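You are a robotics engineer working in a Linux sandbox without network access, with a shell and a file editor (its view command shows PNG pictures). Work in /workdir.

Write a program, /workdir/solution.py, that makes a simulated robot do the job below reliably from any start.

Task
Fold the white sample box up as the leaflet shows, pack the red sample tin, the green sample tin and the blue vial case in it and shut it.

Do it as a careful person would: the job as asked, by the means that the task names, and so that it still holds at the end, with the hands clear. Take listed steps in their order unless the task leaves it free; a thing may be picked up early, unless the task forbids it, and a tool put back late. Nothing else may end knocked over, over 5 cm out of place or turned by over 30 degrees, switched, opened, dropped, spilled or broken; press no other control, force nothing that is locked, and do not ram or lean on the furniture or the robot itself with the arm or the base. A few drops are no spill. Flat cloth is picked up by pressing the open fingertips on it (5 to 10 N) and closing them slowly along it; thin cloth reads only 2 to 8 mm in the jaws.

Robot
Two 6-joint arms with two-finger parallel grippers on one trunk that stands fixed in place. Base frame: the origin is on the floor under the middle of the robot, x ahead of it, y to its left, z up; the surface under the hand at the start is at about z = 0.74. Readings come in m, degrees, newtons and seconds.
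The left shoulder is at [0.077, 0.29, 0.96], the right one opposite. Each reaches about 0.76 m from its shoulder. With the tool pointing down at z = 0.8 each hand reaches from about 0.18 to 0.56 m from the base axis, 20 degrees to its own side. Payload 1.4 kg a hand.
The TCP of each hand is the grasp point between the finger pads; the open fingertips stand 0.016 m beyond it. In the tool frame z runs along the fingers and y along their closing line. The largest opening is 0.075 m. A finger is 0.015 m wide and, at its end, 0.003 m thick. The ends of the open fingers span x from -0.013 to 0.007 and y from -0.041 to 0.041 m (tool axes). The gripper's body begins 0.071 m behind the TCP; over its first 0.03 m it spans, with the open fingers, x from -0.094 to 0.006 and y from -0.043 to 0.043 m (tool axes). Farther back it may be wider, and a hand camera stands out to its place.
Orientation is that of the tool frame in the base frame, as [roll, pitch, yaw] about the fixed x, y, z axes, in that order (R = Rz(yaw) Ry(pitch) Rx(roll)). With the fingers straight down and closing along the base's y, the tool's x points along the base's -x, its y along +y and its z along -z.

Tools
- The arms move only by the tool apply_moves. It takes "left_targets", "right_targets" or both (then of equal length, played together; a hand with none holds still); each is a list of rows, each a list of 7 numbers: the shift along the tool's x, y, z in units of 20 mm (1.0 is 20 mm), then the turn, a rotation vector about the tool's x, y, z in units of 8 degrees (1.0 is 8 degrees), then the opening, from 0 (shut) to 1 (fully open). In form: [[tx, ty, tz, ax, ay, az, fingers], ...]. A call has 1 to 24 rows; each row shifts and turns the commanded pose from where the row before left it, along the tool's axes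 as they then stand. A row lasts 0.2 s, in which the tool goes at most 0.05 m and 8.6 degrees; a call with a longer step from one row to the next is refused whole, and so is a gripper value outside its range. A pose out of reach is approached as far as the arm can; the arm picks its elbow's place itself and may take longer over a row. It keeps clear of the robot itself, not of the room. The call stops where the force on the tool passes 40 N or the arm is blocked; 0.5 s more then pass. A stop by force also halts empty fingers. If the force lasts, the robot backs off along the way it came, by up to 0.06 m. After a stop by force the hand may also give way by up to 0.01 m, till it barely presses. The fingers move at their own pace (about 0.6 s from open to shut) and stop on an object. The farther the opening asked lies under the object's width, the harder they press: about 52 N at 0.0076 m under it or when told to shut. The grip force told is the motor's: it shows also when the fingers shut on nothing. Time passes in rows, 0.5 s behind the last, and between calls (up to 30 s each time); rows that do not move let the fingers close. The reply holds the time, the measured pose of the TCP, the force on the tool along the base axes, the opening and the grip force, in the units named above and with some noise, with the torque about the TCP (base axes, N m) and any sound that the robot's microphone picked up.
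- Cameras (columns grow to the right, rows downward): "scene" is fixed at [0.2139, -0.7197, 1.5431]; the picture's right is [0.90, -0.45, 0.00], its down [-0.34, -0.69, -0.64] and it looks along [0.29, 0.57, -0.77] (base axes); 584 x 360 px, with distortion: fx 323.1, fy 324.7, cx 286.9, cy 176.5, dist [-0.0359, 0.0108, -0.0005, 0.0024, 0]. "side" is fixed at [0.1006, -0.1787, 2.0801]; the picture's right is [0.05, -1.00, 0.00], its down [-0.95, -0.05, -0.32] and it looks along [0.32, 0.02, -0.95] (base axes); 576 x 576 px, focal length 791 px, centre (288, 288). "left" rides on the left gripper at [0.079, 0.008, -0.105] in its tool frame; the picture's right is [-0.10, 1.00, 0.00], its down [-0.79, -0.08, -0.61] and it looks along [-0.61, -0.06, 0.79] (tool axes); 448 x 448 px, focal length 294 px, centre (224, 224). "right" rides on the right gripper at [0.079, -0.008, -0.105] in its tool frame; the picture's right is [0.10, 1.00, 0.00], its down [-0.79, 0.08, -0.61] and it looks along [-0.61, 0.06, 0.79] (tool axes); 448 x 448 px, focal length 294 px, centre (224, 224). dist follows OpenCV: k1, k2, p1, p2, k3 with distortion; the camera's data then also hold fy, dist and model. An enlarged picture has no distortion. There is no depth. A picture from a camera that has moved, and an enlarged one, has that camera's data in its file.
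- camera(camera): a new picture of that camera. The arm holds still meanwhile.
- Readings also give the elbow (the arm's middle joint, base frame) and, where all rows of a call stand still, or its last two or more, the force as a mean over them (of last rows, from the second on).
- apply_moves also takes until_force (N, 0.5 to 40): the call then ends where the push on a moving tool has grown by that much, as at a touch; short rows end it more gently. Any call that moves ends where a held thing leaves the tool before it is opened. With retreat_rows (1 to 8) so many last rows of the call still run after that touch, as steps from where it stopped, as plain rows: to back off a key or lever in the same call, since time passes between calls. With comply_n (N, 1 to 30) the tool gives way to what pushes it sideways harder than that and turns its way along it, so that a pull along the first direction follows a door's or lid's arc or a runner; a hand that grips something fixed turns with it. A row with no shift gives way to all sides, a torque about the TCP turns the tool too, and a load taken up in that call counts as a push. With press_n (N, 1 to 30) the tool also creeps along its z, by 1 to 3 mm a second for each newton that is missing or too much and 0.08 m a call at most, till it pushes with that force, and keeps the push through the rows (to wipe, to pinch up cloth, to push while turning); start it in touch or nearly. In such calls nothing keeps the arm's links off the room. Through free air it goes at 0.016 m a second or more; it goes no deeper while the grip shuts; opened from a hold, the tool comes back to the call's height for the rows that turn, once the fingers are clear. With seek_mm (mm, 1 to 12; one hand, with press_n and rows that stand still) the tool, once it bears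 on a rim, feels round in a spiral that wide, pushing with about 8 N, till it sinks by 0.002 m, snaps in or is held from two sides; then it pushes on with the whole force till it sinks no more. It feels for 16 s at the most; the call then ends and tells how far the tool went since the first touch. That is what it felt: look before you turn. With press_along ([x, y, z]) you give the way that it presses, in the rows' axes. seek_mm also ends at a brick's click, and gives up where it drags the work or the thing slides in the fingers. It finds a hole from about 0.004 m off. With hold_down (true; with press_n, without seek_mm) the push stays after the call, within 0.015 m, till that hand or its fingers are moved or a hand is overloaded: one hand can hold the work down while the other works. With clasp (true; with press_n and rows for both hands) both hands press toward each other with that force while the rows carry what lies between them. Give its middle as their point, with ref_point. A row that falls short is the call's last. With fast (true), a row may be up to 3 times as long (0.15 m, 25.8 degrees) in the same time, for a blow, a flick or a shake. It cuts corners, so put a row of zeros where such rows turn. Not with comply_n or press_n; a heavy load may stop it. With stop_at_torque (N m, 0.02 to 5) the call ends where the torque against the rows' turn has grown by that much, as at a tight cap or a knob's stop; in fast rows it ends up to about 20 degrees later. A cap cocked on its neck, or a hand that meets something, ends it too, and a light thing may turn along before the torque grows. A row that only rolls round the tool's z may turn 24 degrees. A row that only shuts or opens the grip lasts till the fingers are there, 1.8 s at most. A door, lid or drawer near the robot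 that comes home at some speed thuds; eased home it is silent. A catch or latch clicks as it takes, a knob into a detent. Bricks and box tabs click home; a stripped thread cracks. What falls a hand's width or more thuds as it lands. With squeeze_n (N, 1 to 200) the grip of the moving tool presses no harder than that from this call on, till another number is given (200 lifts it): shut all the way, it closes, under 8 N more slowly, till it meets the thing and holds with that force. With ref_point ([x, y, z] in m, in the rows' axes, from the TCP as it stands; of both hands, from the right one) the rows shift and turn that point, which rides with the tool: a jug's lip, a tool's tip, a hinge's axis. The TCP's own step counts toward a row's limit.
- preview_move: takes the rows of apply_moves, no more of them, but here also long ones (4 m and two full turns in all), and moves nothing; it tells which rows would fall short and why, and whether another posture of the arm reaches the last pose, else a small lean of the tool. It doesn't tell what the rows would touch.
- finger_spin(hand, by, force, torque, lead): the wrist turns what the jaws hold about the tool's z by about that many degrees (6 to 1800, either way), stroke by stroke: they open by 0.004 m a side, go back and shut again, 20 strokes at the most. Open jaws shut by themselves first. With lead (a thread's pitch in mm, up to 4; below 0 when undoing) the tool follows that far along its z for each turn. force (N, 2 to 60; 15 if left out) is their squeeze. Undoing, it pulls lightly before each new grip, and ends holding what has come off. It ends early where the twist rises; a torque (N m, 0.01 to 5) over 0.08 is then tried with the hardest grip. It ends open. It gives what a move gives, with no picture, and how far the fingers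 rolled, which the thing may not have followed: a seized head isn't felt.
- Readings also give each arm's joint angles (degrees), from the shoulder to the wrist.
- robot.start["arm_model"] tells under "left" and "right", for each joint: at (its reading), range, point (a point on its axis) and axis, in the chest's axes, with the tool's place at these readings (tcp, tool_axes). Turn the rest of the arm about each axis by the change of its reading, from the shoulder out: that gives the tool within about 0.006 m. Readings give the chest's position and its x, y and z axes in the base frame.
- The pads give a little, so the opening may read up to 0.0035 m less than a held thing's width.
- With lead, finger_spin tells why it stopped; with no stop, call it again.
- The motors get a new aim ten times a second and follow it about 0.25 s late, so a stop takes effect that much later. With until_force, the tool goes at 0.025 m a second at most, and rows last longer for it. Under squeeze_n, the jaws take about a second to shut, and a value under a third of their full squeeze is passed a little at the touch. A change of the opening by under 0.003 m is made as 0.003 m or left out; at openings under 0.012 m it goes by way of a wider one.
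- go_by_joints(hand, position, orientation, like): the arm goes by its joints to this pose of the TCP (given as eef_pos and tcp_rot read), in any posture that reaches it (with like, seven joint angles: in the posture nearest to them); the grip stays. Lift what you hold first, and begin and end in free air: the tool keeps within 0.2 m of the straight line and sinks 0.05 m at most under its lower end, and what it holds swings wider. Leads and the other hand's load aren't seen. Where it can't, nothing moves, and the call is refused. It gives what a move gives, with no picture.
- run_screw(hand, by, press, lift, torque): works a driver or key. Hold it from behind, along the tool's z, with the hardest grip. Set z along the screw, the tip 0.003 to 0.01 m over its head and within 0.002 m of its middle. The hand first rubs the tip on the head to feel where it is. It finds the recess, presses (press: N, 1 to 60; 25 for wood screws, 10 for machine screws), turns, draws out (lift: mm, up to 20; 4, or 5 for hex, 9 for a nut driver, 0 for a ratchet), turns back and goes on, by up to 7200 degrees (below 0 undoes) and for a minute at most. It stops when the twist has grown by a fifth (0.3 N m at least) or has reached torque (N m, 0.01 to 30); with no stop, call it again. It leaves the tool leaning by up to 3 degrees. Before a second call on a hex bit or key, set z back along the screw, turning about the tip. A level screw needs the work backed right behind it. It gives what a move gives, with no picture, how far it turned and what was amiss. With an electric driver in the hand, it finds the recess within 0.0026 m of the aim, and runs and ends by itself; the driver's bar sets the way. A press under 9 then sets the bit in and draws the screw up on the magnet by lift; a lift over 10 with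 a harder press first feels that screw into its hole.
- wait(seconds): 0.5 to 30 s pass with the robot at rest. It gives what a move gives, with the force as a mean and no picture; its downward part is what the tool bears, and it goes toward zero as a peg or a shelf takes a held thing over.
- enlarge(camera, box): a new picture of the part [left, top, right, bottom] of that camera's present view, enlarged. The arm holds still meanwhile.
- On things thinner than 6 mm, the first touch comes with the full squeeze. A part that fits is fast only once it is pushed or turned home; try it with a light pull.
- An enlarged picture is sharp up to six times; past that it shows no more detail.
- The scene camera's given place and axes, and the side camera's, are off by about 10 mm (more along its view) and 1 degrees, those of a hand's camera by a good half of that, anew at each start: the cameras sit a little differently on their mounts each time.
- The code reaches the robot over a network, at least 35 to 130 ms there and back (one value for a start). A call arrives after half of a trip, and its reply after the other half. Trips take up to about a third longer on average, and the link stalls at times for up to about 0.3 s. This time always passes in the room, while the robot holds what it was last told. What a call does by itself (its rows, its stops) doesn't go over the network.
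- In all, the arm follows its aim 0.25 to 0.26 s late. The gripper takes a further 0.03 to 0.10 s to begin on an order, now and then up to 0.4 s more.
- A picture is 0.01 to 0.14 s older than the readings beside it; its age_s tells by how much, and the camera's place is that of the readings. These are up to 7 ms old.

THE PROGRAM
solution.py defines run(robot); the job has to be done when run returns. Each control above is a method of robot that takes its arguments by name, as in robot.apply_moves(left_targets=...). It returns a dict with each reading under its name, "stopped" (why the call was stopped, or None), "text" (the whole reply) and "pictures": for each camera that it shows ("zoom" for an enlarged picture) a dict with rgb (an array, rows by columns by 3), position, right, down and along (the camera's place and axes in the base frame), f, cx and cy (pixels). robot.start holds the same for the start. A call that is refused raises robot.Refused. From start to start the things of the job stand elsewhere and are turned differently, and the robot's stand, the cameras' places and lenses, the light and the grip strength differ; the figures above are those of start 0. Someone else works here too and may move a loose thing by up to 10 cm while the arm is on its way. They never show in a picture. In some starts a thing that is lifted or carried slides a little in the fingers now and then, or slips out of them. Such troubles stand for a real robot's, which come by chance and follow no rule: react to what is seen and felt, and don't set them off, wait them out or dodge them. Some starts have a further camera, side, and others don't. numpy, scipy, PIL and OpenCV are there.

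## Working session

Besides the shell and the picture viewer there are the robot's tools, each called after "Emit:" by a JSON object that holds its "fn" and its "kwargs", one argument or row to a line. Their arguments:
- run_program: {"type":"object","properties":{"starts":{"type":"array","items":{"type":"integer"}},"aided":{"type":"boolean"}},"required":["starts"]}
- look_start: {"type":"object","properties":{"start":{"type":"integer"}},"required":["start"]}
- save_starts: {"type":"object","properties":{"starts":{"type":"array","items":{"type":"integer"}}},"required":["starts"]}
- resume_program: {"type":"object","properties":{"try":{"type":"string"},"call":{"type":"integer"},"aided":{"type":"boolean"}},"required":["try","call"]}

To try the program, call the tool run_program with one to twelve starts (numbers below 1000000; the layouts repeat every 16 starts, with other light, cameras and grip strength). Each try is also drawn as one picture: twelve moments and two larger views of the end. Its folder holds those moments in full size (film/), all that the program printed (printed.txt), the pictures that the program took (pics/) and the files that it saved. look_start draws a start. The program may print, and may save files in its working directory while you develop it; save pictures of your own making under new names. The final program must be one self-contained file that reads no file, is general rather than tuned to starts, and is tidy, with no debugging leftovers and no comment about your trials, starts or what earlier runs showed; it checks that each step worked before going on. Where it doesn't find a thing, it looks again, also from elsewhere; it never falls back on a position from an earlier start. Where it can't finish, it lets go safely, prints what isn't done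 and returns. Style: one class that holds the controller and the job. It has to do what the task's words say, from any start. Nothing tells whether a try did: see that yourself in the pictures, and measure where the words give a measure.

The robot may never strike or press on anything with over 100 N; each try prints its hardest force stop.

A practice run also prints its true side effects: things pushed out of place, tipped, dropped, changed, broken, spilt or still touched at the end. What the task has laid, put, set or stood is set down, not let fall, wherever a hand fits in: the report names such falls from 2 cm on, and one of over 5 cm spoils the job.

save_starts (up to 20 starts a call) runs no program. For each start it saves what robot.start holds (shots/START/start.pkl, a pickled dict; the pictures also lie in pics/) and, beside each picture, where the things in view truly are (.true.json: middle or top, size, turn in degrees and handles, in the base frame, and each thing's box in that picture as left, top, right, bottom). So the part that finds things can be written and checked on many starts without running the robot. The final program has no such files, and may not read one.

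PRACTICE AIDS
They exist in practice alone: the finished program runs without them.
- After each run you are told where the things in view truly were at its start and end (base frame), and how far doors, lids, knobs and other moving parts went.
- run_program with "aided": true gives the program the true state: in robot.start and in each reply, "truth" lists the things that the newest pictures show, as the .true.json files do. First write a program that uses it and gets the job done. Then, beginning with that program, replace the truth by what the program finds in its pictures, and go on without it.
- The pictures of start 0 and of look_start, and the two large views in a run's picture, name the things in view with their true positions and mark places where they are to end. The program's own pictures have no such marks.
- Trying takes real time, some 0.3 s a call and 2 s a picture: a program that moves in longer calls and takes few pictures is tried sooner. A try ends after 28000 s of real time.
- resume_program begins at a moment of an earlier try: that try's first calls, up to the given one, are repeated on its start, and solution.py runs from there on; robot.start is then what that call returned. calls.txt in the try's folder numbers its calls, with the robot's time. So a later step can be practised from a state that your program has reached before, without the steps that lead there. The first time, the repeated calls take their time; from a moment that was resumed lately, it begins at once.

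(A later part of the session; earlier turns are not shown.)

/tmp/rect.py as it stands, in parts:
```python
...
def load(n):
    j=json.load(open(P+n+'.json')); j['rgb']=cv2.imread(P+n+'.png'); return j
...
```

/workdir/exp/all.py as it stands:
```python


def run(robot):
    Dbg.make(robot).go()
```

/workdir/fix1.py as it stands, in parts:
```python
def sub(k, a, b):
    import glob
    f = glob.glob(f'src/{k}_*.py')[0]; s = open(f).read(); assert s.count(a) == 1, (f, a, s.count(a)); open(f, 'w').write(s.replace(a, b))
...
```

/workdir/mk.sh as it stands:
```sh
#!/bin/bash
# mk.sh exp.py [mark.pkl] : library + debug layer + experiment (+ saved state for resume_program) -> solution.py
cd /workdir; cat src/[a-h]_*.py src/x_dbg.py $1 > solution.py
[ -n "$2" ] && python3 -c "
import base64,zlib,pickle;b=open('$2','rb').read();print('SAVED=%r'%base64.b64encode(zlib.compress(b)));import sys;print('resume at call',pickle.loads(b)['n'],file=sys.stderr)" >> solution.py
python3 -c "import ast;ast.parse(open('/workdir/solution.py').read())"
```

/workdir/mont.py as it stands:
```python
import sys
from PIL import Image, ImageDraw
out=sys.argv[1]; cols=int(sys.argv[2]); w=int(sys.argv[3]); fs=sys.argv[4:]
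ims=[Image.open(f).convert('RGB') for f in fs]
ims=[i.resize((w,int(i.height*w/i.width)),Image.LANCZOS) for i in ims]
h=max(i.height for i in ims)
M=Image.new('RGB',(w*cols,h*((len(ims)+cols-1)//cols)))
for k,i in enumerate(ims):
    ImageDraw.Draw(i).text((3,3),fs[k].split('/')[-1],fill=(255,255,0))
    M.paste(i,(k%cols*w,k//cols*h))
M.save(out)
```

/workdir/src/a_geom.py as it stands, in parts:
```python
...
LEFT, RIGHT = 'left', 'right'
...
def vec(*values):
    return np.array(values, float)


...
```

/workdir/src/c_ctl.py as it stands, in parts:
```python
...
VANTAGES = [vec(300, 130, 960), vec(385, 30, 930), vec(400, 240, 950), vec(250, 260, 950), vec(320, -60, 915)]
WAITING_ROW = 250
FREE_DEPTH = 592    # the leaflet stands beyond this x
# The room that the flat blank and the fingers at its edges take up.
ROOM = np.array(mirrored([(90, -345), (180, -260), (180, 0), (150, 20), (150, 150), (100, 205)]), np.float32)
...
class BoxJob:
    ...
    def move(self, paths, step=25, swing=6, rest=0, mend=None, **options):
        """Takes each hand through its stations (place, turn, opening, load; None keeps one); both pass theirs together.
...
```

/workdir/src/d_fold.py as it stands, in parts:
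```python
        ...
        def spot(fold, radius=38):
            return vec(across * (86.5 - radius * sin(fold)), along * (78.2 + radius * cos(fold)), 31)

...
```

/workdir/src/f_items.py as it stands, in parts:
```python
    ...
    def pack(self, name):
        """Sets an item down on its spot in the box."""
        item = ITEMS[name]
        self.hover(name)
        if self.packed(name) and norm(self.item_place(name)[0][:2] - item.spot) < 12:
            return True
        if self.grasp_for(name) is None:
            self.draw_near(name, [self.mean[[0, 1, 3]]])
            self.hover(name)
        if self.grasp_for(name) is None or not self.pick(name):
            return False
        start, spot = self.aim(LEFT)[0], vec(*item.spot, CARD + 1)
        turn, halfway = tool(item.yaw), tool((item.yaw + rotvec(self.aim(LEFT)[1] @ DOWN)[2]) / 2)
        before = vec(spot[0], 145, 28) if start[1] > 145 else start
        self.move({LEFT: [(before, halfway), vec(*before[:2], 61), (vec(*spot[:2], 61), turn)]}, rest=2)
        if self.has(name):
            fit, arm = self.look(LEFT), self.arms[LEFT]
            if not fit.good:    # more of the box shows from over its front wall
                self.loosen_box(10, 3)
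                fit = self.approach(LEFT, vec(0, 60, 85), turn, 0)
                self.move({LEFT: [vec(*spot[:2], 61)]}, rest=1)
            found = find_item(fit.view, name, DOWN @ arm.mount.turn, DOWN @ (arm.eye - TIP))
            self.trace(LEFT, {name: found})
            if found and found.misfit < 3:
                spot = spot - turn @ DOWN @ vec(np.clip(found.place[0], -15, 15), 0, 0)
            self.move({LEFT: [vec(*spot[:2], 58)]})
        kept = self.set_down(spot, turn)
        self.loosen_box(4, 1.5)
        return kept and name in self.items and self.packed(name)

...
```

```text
truly, parts that move: white sample box right front ear turns from 90 (shut) to 0 (open) degrees: -0 at the start, -74 to 153 on the way, 89.6 at the end; white sample box right side turns from 90 (shut) to 0 (open) degrees: 0 at the start, 0 to 159.6 on the way, 89.1 at the end; white sample box inner wall turns from 90 (shut) to 0 (open) degrees: 0 at the start, -0.1 to 135.4 on the way, 90.5 at the end; white sample box front wall turns from 90 (shut) to 0 (open) degrees: -0 at the start, -0.3 to 90.7 on the way, 89.4 at the end; white sample box right back ear turns from 90 (shut) to 0 (open) degrees: 0 at the start, -73.9 to 160.5 on the way, 89.5 at the end; white sample box wall top turns from 90 (shut) to 0 (open) degrees: -0 at the start, -0.5 to 90.5 on the way, 88.6 at the end; white sample box back wall turns from 90 (shut) to 0 (open) degrees: -0 at the start, -1.2 to 90.6 on the way, 87.3 at the end; white sample box right lid wing turns from 90 (shut) to 0 (open) degrees: 0 at the start, 0 to 163.2 on the way, 94.4 at the end
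The box is folded, packed and shut.

start 214: the program ran to its end; ended at 853 s after 399 calls; force stops 0; side effects: none; picture: runs/093_start214/film.png
truly, at the start (base frame, m): white sample box middle [0.353, -0.139, 0.741], turned -156.0 degrees; red sample tin middle [0.654, 0.135, 0.75], turned -54.0 degrees; white sample box inside top [0.354, -0.141, 0.743], turned -156.0 degrees; green sample tin middle [0.516, 0.075, 0.75], turned -105.0 degrees; blue vial case middle [0.432, 0.291, 0.75], turned -61.0 degrees; white sample box front wall middle [0.31, -0.042, 0.741], turned to -0.0 degrees (shut 90.0, open 0.0); white sample box wall top middle [0.299, -0.016, 0.741], turned to -0.0 degrees (shut 90.0, open 0.0); white sample box right side middle [0.251, -0.184, 0.741], turned to 0.0 degrees (shut 90.0, open 0.0); white sample box right front ear middle [0.208, -0.086, 0.741], turned to -0.0 degrees (shut 90.0, open 0.0); white sample box inner wall middle [0.288, 0.009, 0.741], turned to 0.0 degrees (shut 90.0, open 0.0); white sample box left side middle [0.455, -0.095, 0.741], turned to 0.0 degrees (shut 90.0, open 0.0); white sample box left front ear middle [0.411, 0.004, 0.741], turned to -0.0 degrees (shut 90.0, open 0.0); white sample box back wall middle [0.396, -0.237, 0.741], turned to -0.0 degrees (shut 90.0, open 0.0); white sample box right back ear middle [0.294, -0.281, 0.741], turned to 0.0 degrees (shut 90.0, open 0.0); white sample box left back ear middle [0.497, -0.191, 0.741], turned to 0.0 degrees (shut 90.0, open 0.0); white sample box lid middle [0.436, -0.329, 0.741], turned to 0.0 degrees (shut 90.0, open 0.0)
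truly, at the end (base frame, m): white sample box middle [0.402, -0.003, 0.741], turned 180.0 degrees; red sample tin middle [0.373, 0.03, 0.753], turned -161.0 degrees; white sample box inside top [0.402, -0.004, 0.743], turned 180.0 degrees; green sample tin middle [0.374, -0.027, 0.753], turned 120.0 degrees; blue vial case middle [0.438, 0.009, 0.753], turned -89.0 degrees; white sample box right front ear middle [0.345, 0.076, 0.766], turned to 89.6 degrees (shut 90.0, open 0.0); white sample box wall top middle [0.402, 0.076, 0.791], turned to 89.0 degrees (shut 90.0, open 0.0); white sample box front wall middle [0.402, 0.079, 0.766], turned to 89.4 degrees (shut 90.0, open 0.0); white sample box lid flap middle [0.402, 0.067, 0.774], turned to 88.1 degrees (shut 90.0, open 0.0); white sample box inner wall middle [0.402, 0.072, 0.766], turned to 90.2 degrees (shut 90.0, open 0.0); white sample box right back ear middle [0.342, -0.081, 0.766], turned to 89.6 degrees (shut 90.0, open 0.0); white sample box back wall middle [0.401, -0.085, 0.766], turned to 87.4 degrees (shut 90.0, open 0.0); white sample box left front ear middle [0.46, 0.075, 0.766], turned to 89.6 degrees (shut 90.0, open 0.0); white sample box left back ear middle [0.461, -0.082, 0.766], turned to 89.5 degrees (shut 90.0, open 0.0); white sample box right side middle [0.315, -0.002, 0.766], turned to 90.3 degrees (shut 90.0, open 0.0); white sample box right lid wing middle [0.321, -0.006, 0.773], turned to 94.7 degrees (shut 90.0, open 0.0)
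truly, parts that move: white sample box front wall turns from 90 (shut) to 0 (open) degrees: -0 at the start, -0.5 to 90.7 on the way, 89.4 at the end; white sample box wall top turns from 90 (shut) to 0 (open) degrees: -0 at the start, -0.8 to 90.7 on the way, 89 at the end; white sample box right side turns from 90 (shut) to 0 (open) degrees: 0 at the start, 0 to 159.2 on the way, 90.3 at the end; white sample box right front ear turns from 90 (shut) to 0 (open) degrees: -0 at the start, -72.8 to 153.4 on the way, 89.6 at the end; white sample box inner wall turns from 90 (shut) to 0 (open) degrees: 0 at the start, 0 to 137.7 on the way, 90.2 at the end; white sample box left side turns from 90 (shut) to 0 (open) degrees: 0 at the start, 0 to 153.9 on the way, 89.3 at the end; white sample box left front ear turns from 90 (shut) to 0 (open) degrees: -0 at the start, -54.8 to 153.1 on the way, 89.6 at the end; white sample box back wall turns from 90 (shut) to 0 (open) degrees: -0 at the start, -1.3 to 90.6 on the way, 87.4 at the end
The box is folded, packed and shut.

start 215: the program ran to its end; ended at 890 s after 406 calls; force stops 0; side effects: none; picture: runs/093_start215/film.png
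truly, at the start (base frame, m): white sample box middle [0.459, -0.033, 0.741], turned -174.0 degrees; red sample tin middle [0.415, 0.246, 0.75], turned 111.0 degrees; white sample box inside top [0.459, -0.035, 0.743], turned -174.0 degrees; green sample tin middle [0.63, 0.142, 0.75], turned 32.0 degrees; blue vial case middle [0.657, 0.014, 0.75], turned -66.0 degrees; white sample box inner wall middle [0.443, 0.128, 0.741], turned to 0.0 degrees (shut 90.0, open 0.0); white sample box right front ear middle [0.338, 0.063, 0.741], turned to -0.0 degrees (shut 90.0, open 0.0); white sample box wall top middle [0.446, 0.1, 0.741], turned to -0.0 degrees (shut 90.0, open 0.0); white sample box front wall middle [0.449, 0.073, 0.741], turned to -0.0 degrees (shut 90.0, open 0.0); white sample box right side middle [0.348, -0.044, 0.741], turned to 0.0 degrees (shut 90.0, open 0.0); white sample box right back ear middle [0.359, -0.149, 0.741], turned to 0.0 degrees (shut 90.0, open 0.0); white sample box left front ear middle [0.559, 0.085, 0.741], turned to -0.0 degrees (shut 90.0, open 0.0); white sample box right lid wing middle [0.379, -0.253, 0.741], turned to 0.0 degrees (shut 90.0, open 0.0); white sample box back wall middle [0.47, -0.139, 0.741], turned to -0.0 degrees (shut 90.0, open 0.0); white sample box lid middle [0.48, -0.239, 0.741], turned to 0.0 degrees (shut 90.0, open 0.0); white sample box left side middle [0.57, -0.022, 0.741], turned to 0.0 degrees (shut 90.0, open 0.0)
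truly, at the end (base frame, m): white sample box middle [0.417, 0.005, 0.741], turned -179.0 degrees; red sample tin middle [0.384, 0.036, 0.753], turned 21.0 degrees; white sample box inside top [0.417, 0.004, 0.743], turned -179.0 degrees; green sample tin middle [0.386, -0.018, 0.753], turned -46.0 degrees; blue vial case middle [0.451, 0.02, 0.753], turned -89.0 degrees; white sample box right front ear middle [0.359, 0.083, 0.766], turned to 89.6 degrees (shut 90.0, open 0.0); white sample box wall top middle [0.415, 0.084, 0.791], turned to 88.6 degrees (shut 90.0, open 0.0); white sample box front wall middle [0.415, 0.087, 0.766], turned to 89.4 degrees (shut 90.0, open 0.0); white sample box right back ear middle [0.359, -0.074, 0.766], turned to 89.5 degrees (shut 90.0, open 0.0); white sample box lid flap middle [0.416, 0.076, 0.774], turned to 88.2 degrees (shut 90.0, open 0.0); white sample box inner wall middle [0.416, 0.08, 0.767], turned to 90.5 degrees (shut 90.0, open 0.0); white sample box back wall middle [0.418, -0.077, 0.766], turned to 87.3 degrees (shut 90.0, open 0.0); white sample box left front ear middle [0.473, 0.085, 0.766], turned to 89.6 degrees (shut 90.0, open 0.0); white sample box left back ear middle [0.477, -0.072, 0.766], turned to 89.4 degrees (shut 90.0, open 0.0); white sample box right side middle [0.331, 0.004, 0.766], turned to 90.8 degrees (shut 90.0, open 0.0); white sample box right lid wing middle [0.336, 0.0, 0.774], turned to 94.4 degrees (shut 90.0, open 0.0)
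truly, parts that move: white sample box inner wall turns from 90 (shut) to 0 (open) degrees: 0 at the start, -0.1 to 137.5 on the way, 90.5 at the end; white sample box right front ear turns from 90 (shut) to 0 (open) degrees: -0 at the start, -76 to 153 on the way, 89.6 at the end; white sample box wall top turns from 90 (shut) to 0 (open) degrees: -0 at the start, -0.7 to 89.4 on the way, 88.6 at the end; white sample box front wall turns from 90 (shut) to 0 (open) degrees: -0 at the start, -0.3 to 90.7 on the way, 89.4 at the end; white sample box right side turns from 90 (shut) to 0 (open) degrees: 0 at the start, 0 to 160.1 on the way, 90.8 at the end; white sample box right back ear turns from 90 (shut) to 0 (open) degrees: 0 at the start, -75.9 to 159.6 on the way, 89.5 at the end; white sample box left front ear turns from 90 (shut) to 0 (open) degrees: -0 at the start, -76 to 154.4 on the way, 89.6 at the end; white sample box right lid wing turns from 90 (shut) to 0 (open) degrees: 0 at the start, 0 to 162.5 on the way, 94.4 at the end
The box is folded, packed and shut.
```

View /workdir/runs/093_start212/film.png

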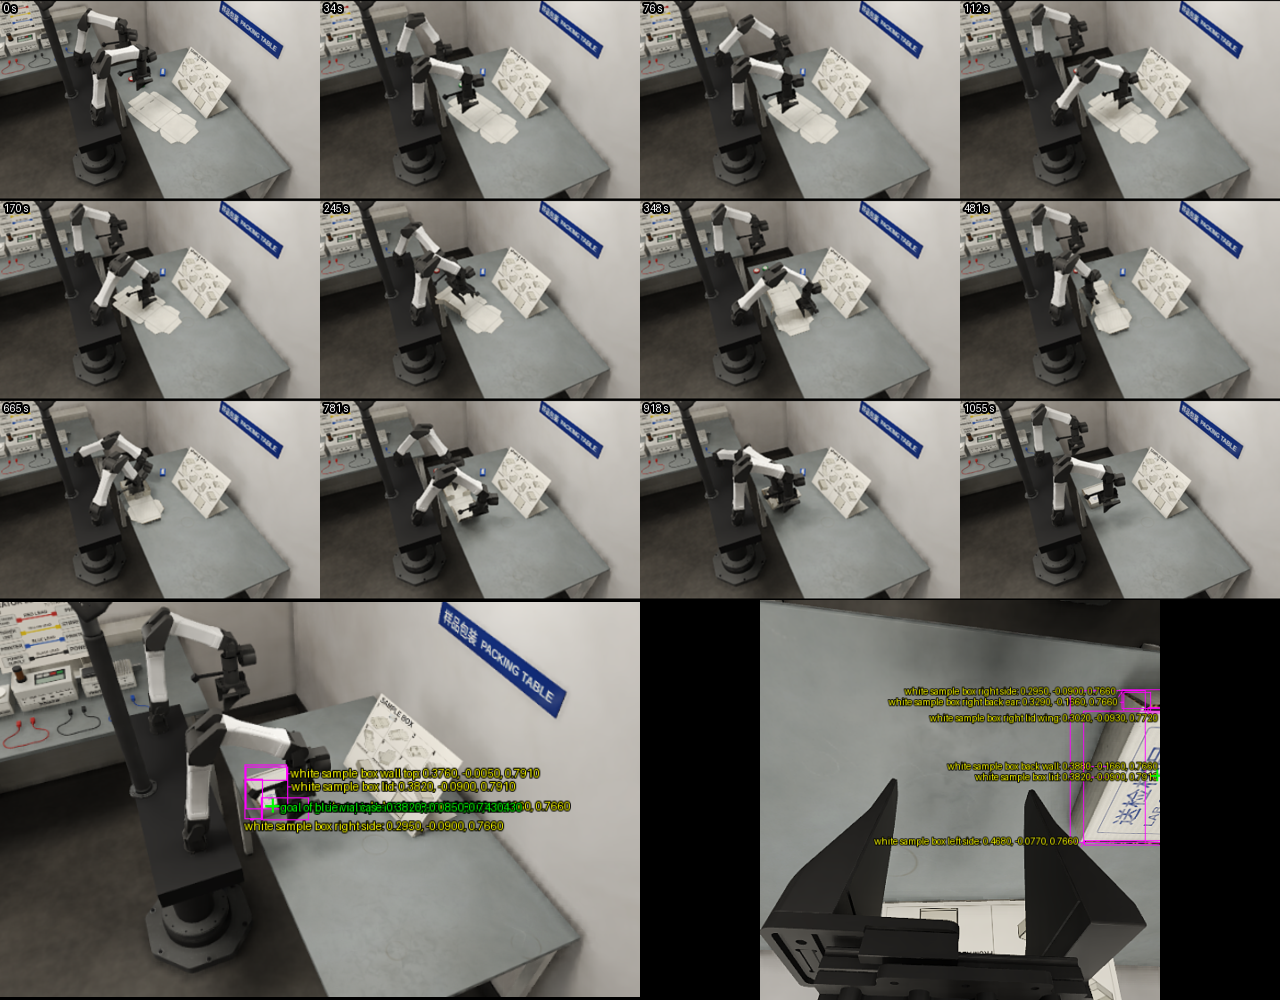

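```bash
cd /workdir; for n in runs/092_* runs/093_*; do echo $n $(grep -c go_by $n/calls.txt) $(grep go_by $n/calls.txt | awk '{print $1}' | tr '\n' ' '); done; grep -v "apply_moves$\|camera$\|wait$\|go_by_joints$" runs/093_start212/calls.txt | head; ls runs/093_start212/pics | grep png | tr '\n' ' '
```

```text
runs/092_start200 6 1 2 34 37 418 421
runs/092_start201 4 1 2 401 404
runs/092_start202 6 1 2 248 251 386 389
runs/092_start203 4 1 2 402 405
runs/092_start204 10 1 2 251 254 352 355 362 365 408 411
runs/092_start205 10 1 2 50 53 264 267 293 296 429 432
runs/093_start206 8 1 2 90 93 272 275 417 420
runs/093_start207 6 1 2 26 29 377 380
runs/093_start208 6 1 2 43 46 425 428
runs/093_start209 6 1 2 236 239 380 383
runs/093_start210 6 1 2 267 270 433 436
runs/093_start211 4 1 2 396 399
runs/093_start212 10 1 2 79 82 393 396 404 407 491 494
runs/093_start213 6 1 2 277 280 431 434
runs/093_start214 6 1 2 43 46 394 397
runs/093_start215 4 1 2 401 404
000_left.png 000_right.png 000_scene.png 000_side.png 003_side.png 004_scene.png 008_right.png 012_left.png 014_left.png 017_left.png 027_left.png 031_left.png 040_left.png 045_left.png 054_left.png 058_left.png 069_left.png 072_right.png 079_right.png 081_right.png 087_right.png 093_right.png 096_right.png 106_right.png 112_right.png 115_right.png 125_right.png 130_left.png 134_right.png 147_right.png 152_right.png 157_right.png 159_right.png 169_right.png 172_right.png 184_right.png 187_right.png 197_right.png 199_right.png 210_right.png 212_right.png 222_right.png 224_right.png 234_right.png 238_left.png 243_right.png 258_right.png 262_left.png 265_right.png 270_right.png 273_left.png 283_left.png 286_left.png 289_right.png 299_right.png 301_right.png 311_right.png 315_right.png 318_left.png 328_left.png 330_left.png 339_left.png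 343_right.png 346_left.png 365_left.png 368_right.png 382_right.png 384_right.png 397_right.png 399_right.png 410_right.png 414_left.png 418_right.png 424_right.png 431_left.png 433_left.png 439_left.png 441_left.png 452_left.png 461_left.png 464_left.png 466_left.png 471_left.png 476_left.png 478_left.png 484_left.png 491_left.png 494_left.png 501_left.png 509_left.png 515_left.png 517_left.png 520_left.png 522_left.png 529_left.png 543_left.png 
```

```bash
cd /workdir/runs/093_start212/pics && python3 - <<'E'
import json,glob
for f in sorted(glob.glob('*.json')):
    if 'true' in f: continue
    j=json.load(open(f)); p=j.get('position')
    if 'left' in f or 'right' in f: print(f[:-5], [round(x*1000) for x in p], end=' | ')
E
cd /workdir; python3 mont.py v/m212.png 5 250 $(for n in 262_left 265_right 270_right 273_left 283_left 286_left 289_right 299_right 318_left 328_left 343_right 346_left 365_left 368_right 382_right 397_right 399_right 410_right 414_left 431_left; do echo runs/093_start212/pics/$n.png; done)
```

```text
000_left [239, 107, 1081] | 000_right [262, -207, 1081] | 008_right [384, -326, 949] | 012_left [218, -73, 950] | 014_left [204, 137, 1060] | 017_left [319, 135, 920] | 027_left [241, 258, 928] | 031_left [372, 38, 926] | 040_left [370, 33, 921] | 045_left [421, -54, 926] | 054_left [440, 222, 918] | 058_left [442, 212, 916] | 069_left [314, 258, 927] | 072_right [377, -266, 929] | 079_right [255, -268, 935] | 081_right [297, -268, 929] | 087_right [309, -114, 935] | 093_right [302, -140, 935] | 096_right [329, -287, 916] | 106_right [301, -167, 929] | 112_right [320, -167, 936] | 115_right [341, -283, 917] | 125_right [341, -282, 925] | 130_left [239, -80, 887] | 134_right [320, -302, 932] | 147_right [420, -256, 951] | 152_right [375, -291, 915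] | 157_right [326, -237, 927] | 159_right [316, -404, 920] | 169_right [314, -403, 925] | 172_right [532, -221, 919] | 184_right [533, -225, 927] | 187_right [527, -406, 920] | 197_right [528, -400, 922] | 199_right [525, -403, 920] | 210_right [525, -401, 924] | 212_right [530, -402, 917] | 222_right [529, -401, 923] | 224_right [332, -424, 918] | 234_right [330, -427, 925] | 238_left [303, 8, 887] | 243_right [465, -182, 904] | 258_right [424, -187, 922] | 262_left [200, 131, 1060] | 265_right [328, -237, 914] | 270_right [307, -142, 926] | 273_left [296, 149, 910] | 283_left [295, 156, 914] | 286_left [285, 103, 887] | 289_right [488, -200, 943] | 299_right [340, -131, 933] | 301_right [282, -48, 937] | 311_right [261, -151, 948] | 315_right [296, -211, 903] | 318_left [480, 176, 937] | 328_left [339, 102, 925] | 330_left [282, 25, 935] | 339_left [253, 116, 941] | 343_right [257, -86, 894] | 346_left [303, 183, 948] | 365_left [286, -109, 886] | 368_right [272, -337, 906] | 382_right [379, -335, 918] | 384_right [430, -252, 905] | 397_right [399, -255, 912] | 399_right [308, -391, 922] | 410_right [309, -370, 924] | 414_left [288, 46, 887] | 418_right [310, -379, 918] | 424_right [308, -241, 1048] | 431_left [309, 188, 996] | 433_left [234, 252, 919] | 439_left [359, 91, 918] | 441_left [393, 126, 940] | 452_left [243, 254, 928] | 461_left [307, 186, 998] | 464_left [274, 107, 999] | 466_left [238, 251, 920] | 471_left [338, 16, 917] | 476_left [344, 23, 931] | 478_left [314, 250, 920] | 484_left [319, -34, 908] | 491_left [326, -32, 917] | 494_left [554, 47, 902] | 501_left [427, 68, 917] | 509_left [396, 8, 904] | 515_left [402, 13, 919] | 517_left [402, 13, 919] | 520_left [282, 104, 997] | 522_left [282, 90, 903] | 529_left [285, 114, 951] | 543_left [283, 109,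 997] | 
```

View /workdir/v/m212.png

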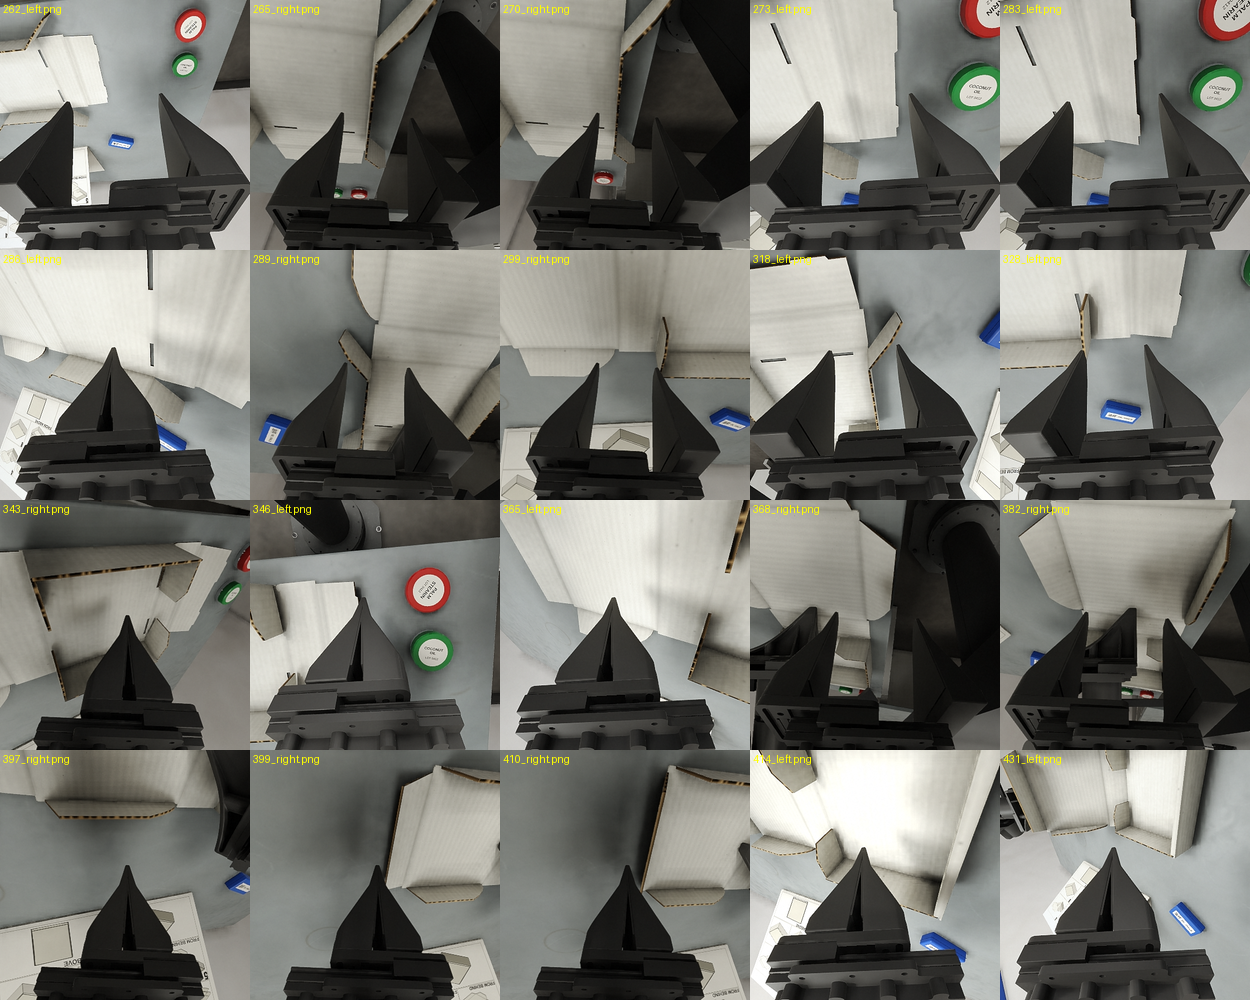

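```bash
cd /workdir; python3 mont.py v/m212b.png 4 320 $(for n in 431_left 433_left 439_left 441_left 452_left 461_left 464_left 466_left 471_left 476_left 517_left 543_left; do echo runs/093_start212/pics/$n.png; done); sed -n 380,412p runs/093_start212/calls.txt | tr '\n' ';'
```

```text
380 815.9 s apply_moves;381 816.0 s camera;382 819.7 s apply_moves;383 819.8 s camera;384 824.2 s apply_moves;385 826.3 s apply_moves;386 827.7 s apply_moves;387 832.3 s apply_moves;388 832.4 s camera;389 834.5 s apply_moves;390 834.6 s camera;391 838.4 s apply_moves;392 839.2 s apply_moves;393 840.0 s go_by_joints;394 841.2 s apply_moves;395 842.0 s apply_moves;396 842.8 s go_by_joints;397 846.8 s apply_moves;398 851.3 s apply_moves;399 853.7 s apply_moves;400 855.1 s apply_moves;401 855.1 s camera;402 856.4 s apply_moves;403 857.2 s apply_moves;404 858.0 s go_by_joints;405 859.2 s apply_moves;406 860.0 s apply_moves;407 860.8 s go_by_joints;408 863.0 s apply_moves;409 866.2 s apply_moves;410 866.2 s camera;411 872.0 s apply_moves;412 872.1 s camera;
```

View /workdir/v/m212b.png

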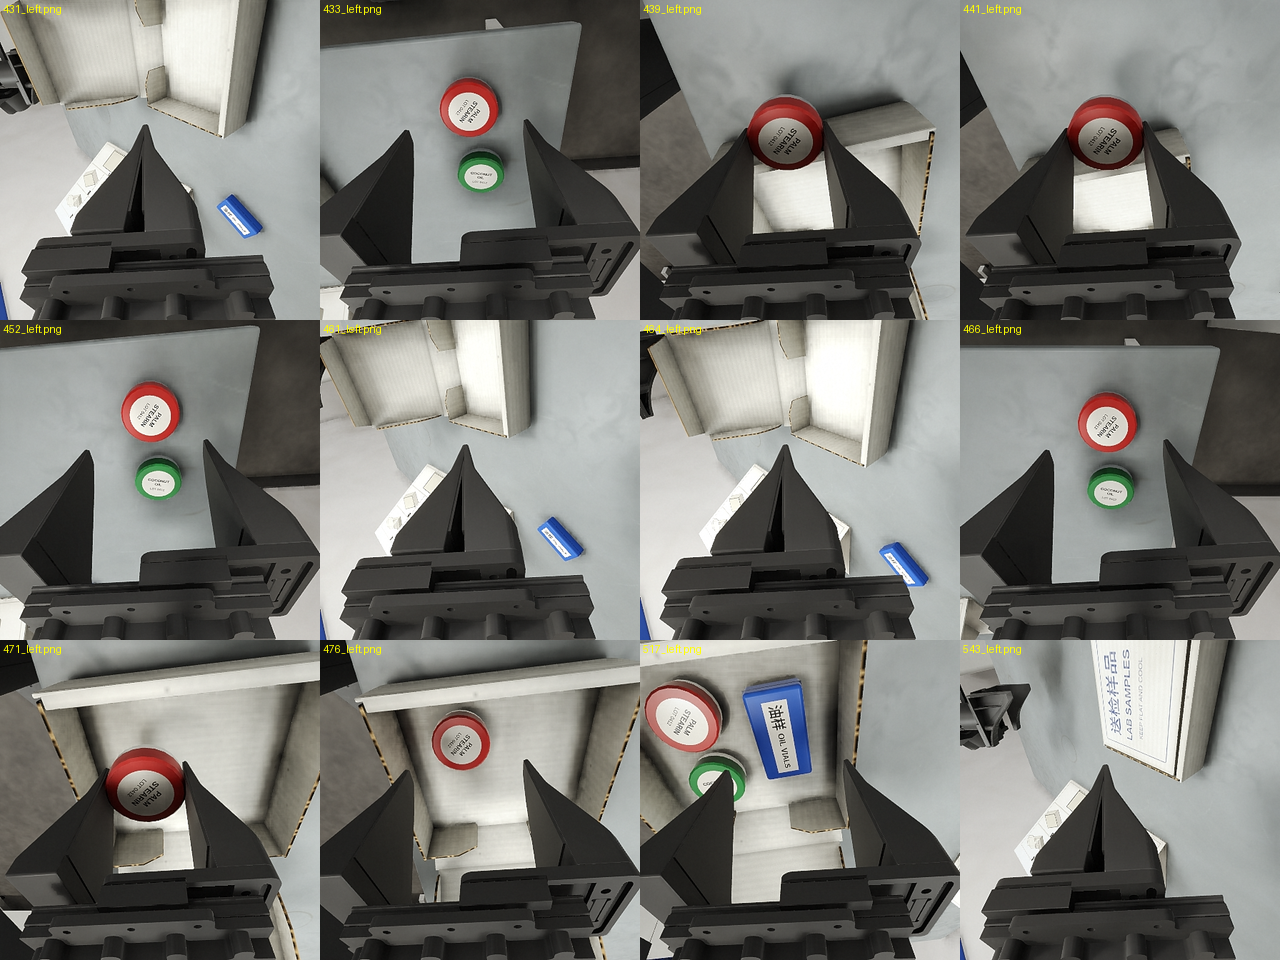

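```bash
cd /workdir; cat stops.py; python3 stops.py runs/087* runs/088* runs/089* runs/090* 2>&1 | cut -c1-230 | head -60
```

```text
import re,sys,glob
for f in sorted(sum((glob.glob(f'runs/{p}*/dbg.txt') for p in sys.argv[1:]),[])):
    L=[l for l in open(f).read().split('\n') if not l.startswith('MARK')]; step=''
    for i,l in enumerate(L):
        m=re.match(r'== \d+ t=\d+ ([a-z][a-z ]*[a-z]) ',l)
        if m: step=m[1]
        m=re.match(r'   MSG (\d+) stopped in row (\d+) \((\w+) hand\): the force',l)
        if m:
            p=L[i-1].split(); print(f[5:8],f[14:-8],m[1],'row',m[2],m[3],'|',step,'| after',int(m[1])-int(p[0]) if p[0].isdigit() else p[1],p[1],p[-2:] if p[1]=='look' else '')
```

```bash
cd /workdir; python3 stops.py 084 087 088 089 090 091 2>&1 | cut -c1-230 | head -60; python3 - <<'E'
exec(open('fix1.py').read().split("sub('a'")[0])
sub('f', """        self.move({LEFT: [(before, halfway), vec(*before[:2], 61), (vec(*spot[:2], 61), turn)]}, rest=2)
""", """        self.move({LEFT: [(before, halfway), vec(*before[:2], OVER_WALLS), (), (vec(*spot[:2], OVER_WALLS), turn)]},
                  rest=2)
""")
sub('f', """                self.move({LEFT: [vec(*spot[:2], 61)]}, rest=1)
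""", """                self.move({LEFT: [vec(*spot[:2], OVER_WALLS)]}, rest=1)
""")
sub('c', """WAITING_ROW = 250
""", """WAITING_ROW = 250
OVER_WALLS = 75     # at this height an item clears the walls even if it has slid down in the fingers
""")
E
./mk.sh exp/all.py
```

```text
084 114 35 row 6 right | slide the blank to the left | after 2 look ['0.2', '0.1]']
084 116 73 row 6 right | raise the near side | after 2 look ['ns=-2(39,', '0)']
084 116 83 row 3 right | raise the near side | after 2 look ['ns=-2(39,', '0)']
084 116 134 row 2 right | break the crease of the near wing | after 4 look ['nw=-1(47,', '0)']
087 121 48 row 14 right | slide the blank to the left | after 2 look ['-0.1', '0.2]']
087 121 178 row 5 left | break the crease of the inner wall | after 2 look ['inner=0(63,', '0)']
087 122 223 row 3 right | fold in the near front ear | after 2 look ['nfe=-40(26,', '7)']
087 123 28 row 6 right | draw the blank near | after 2 look ['0.2', '-0.1]']
087 125 44 row 9 right | slide the blank to the left | after 2 look ['0.2', '0.2]']
087 126 84 row 2 right | break the crease of the near wing | after 4 look ['nw=0(47,', '0)']
087 127 75 row 1 right | break the crease of the near wing | after 4 look ['nw=1(47,', '0)']
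087 133 63 row 6 right | draw the blank near | after 2 look ['-0.', '-0.3]']
087 133 85 row 16 right | slide the blank to the left | after 2 look ['0.', ']']
088 10 58 row 5 right | draw the blank near | after 2 look ['0.', ']']
088 50 29 row 11 right | draw the blank near | after 2 look ['0.3', '-0.2]']
088 7 20 row 5 right | draw the blank near | after 2 look ['0.1', '0.1]']
089 145 34 row 2 right | raise the near side | after 1 roll 
089 145 79 row 2 right | break the crease of the near wing | after 1 roll 
089 145 211 row 2 left | break the crease of the inner wall | after 1 roll 
090 144 46 row 8 right | slide the blank along the table | after 2 look ['0.2', '0.1]']
090 145 34 row 6 right | raise the near side | after 1 roll 
090 145 193 row 24 left | break the crease of the inner wall | after 1 bite 
090 150 99 row 2 right | break the crease of the near wing | after 4 look ['nw=1(47,', '0)']
```

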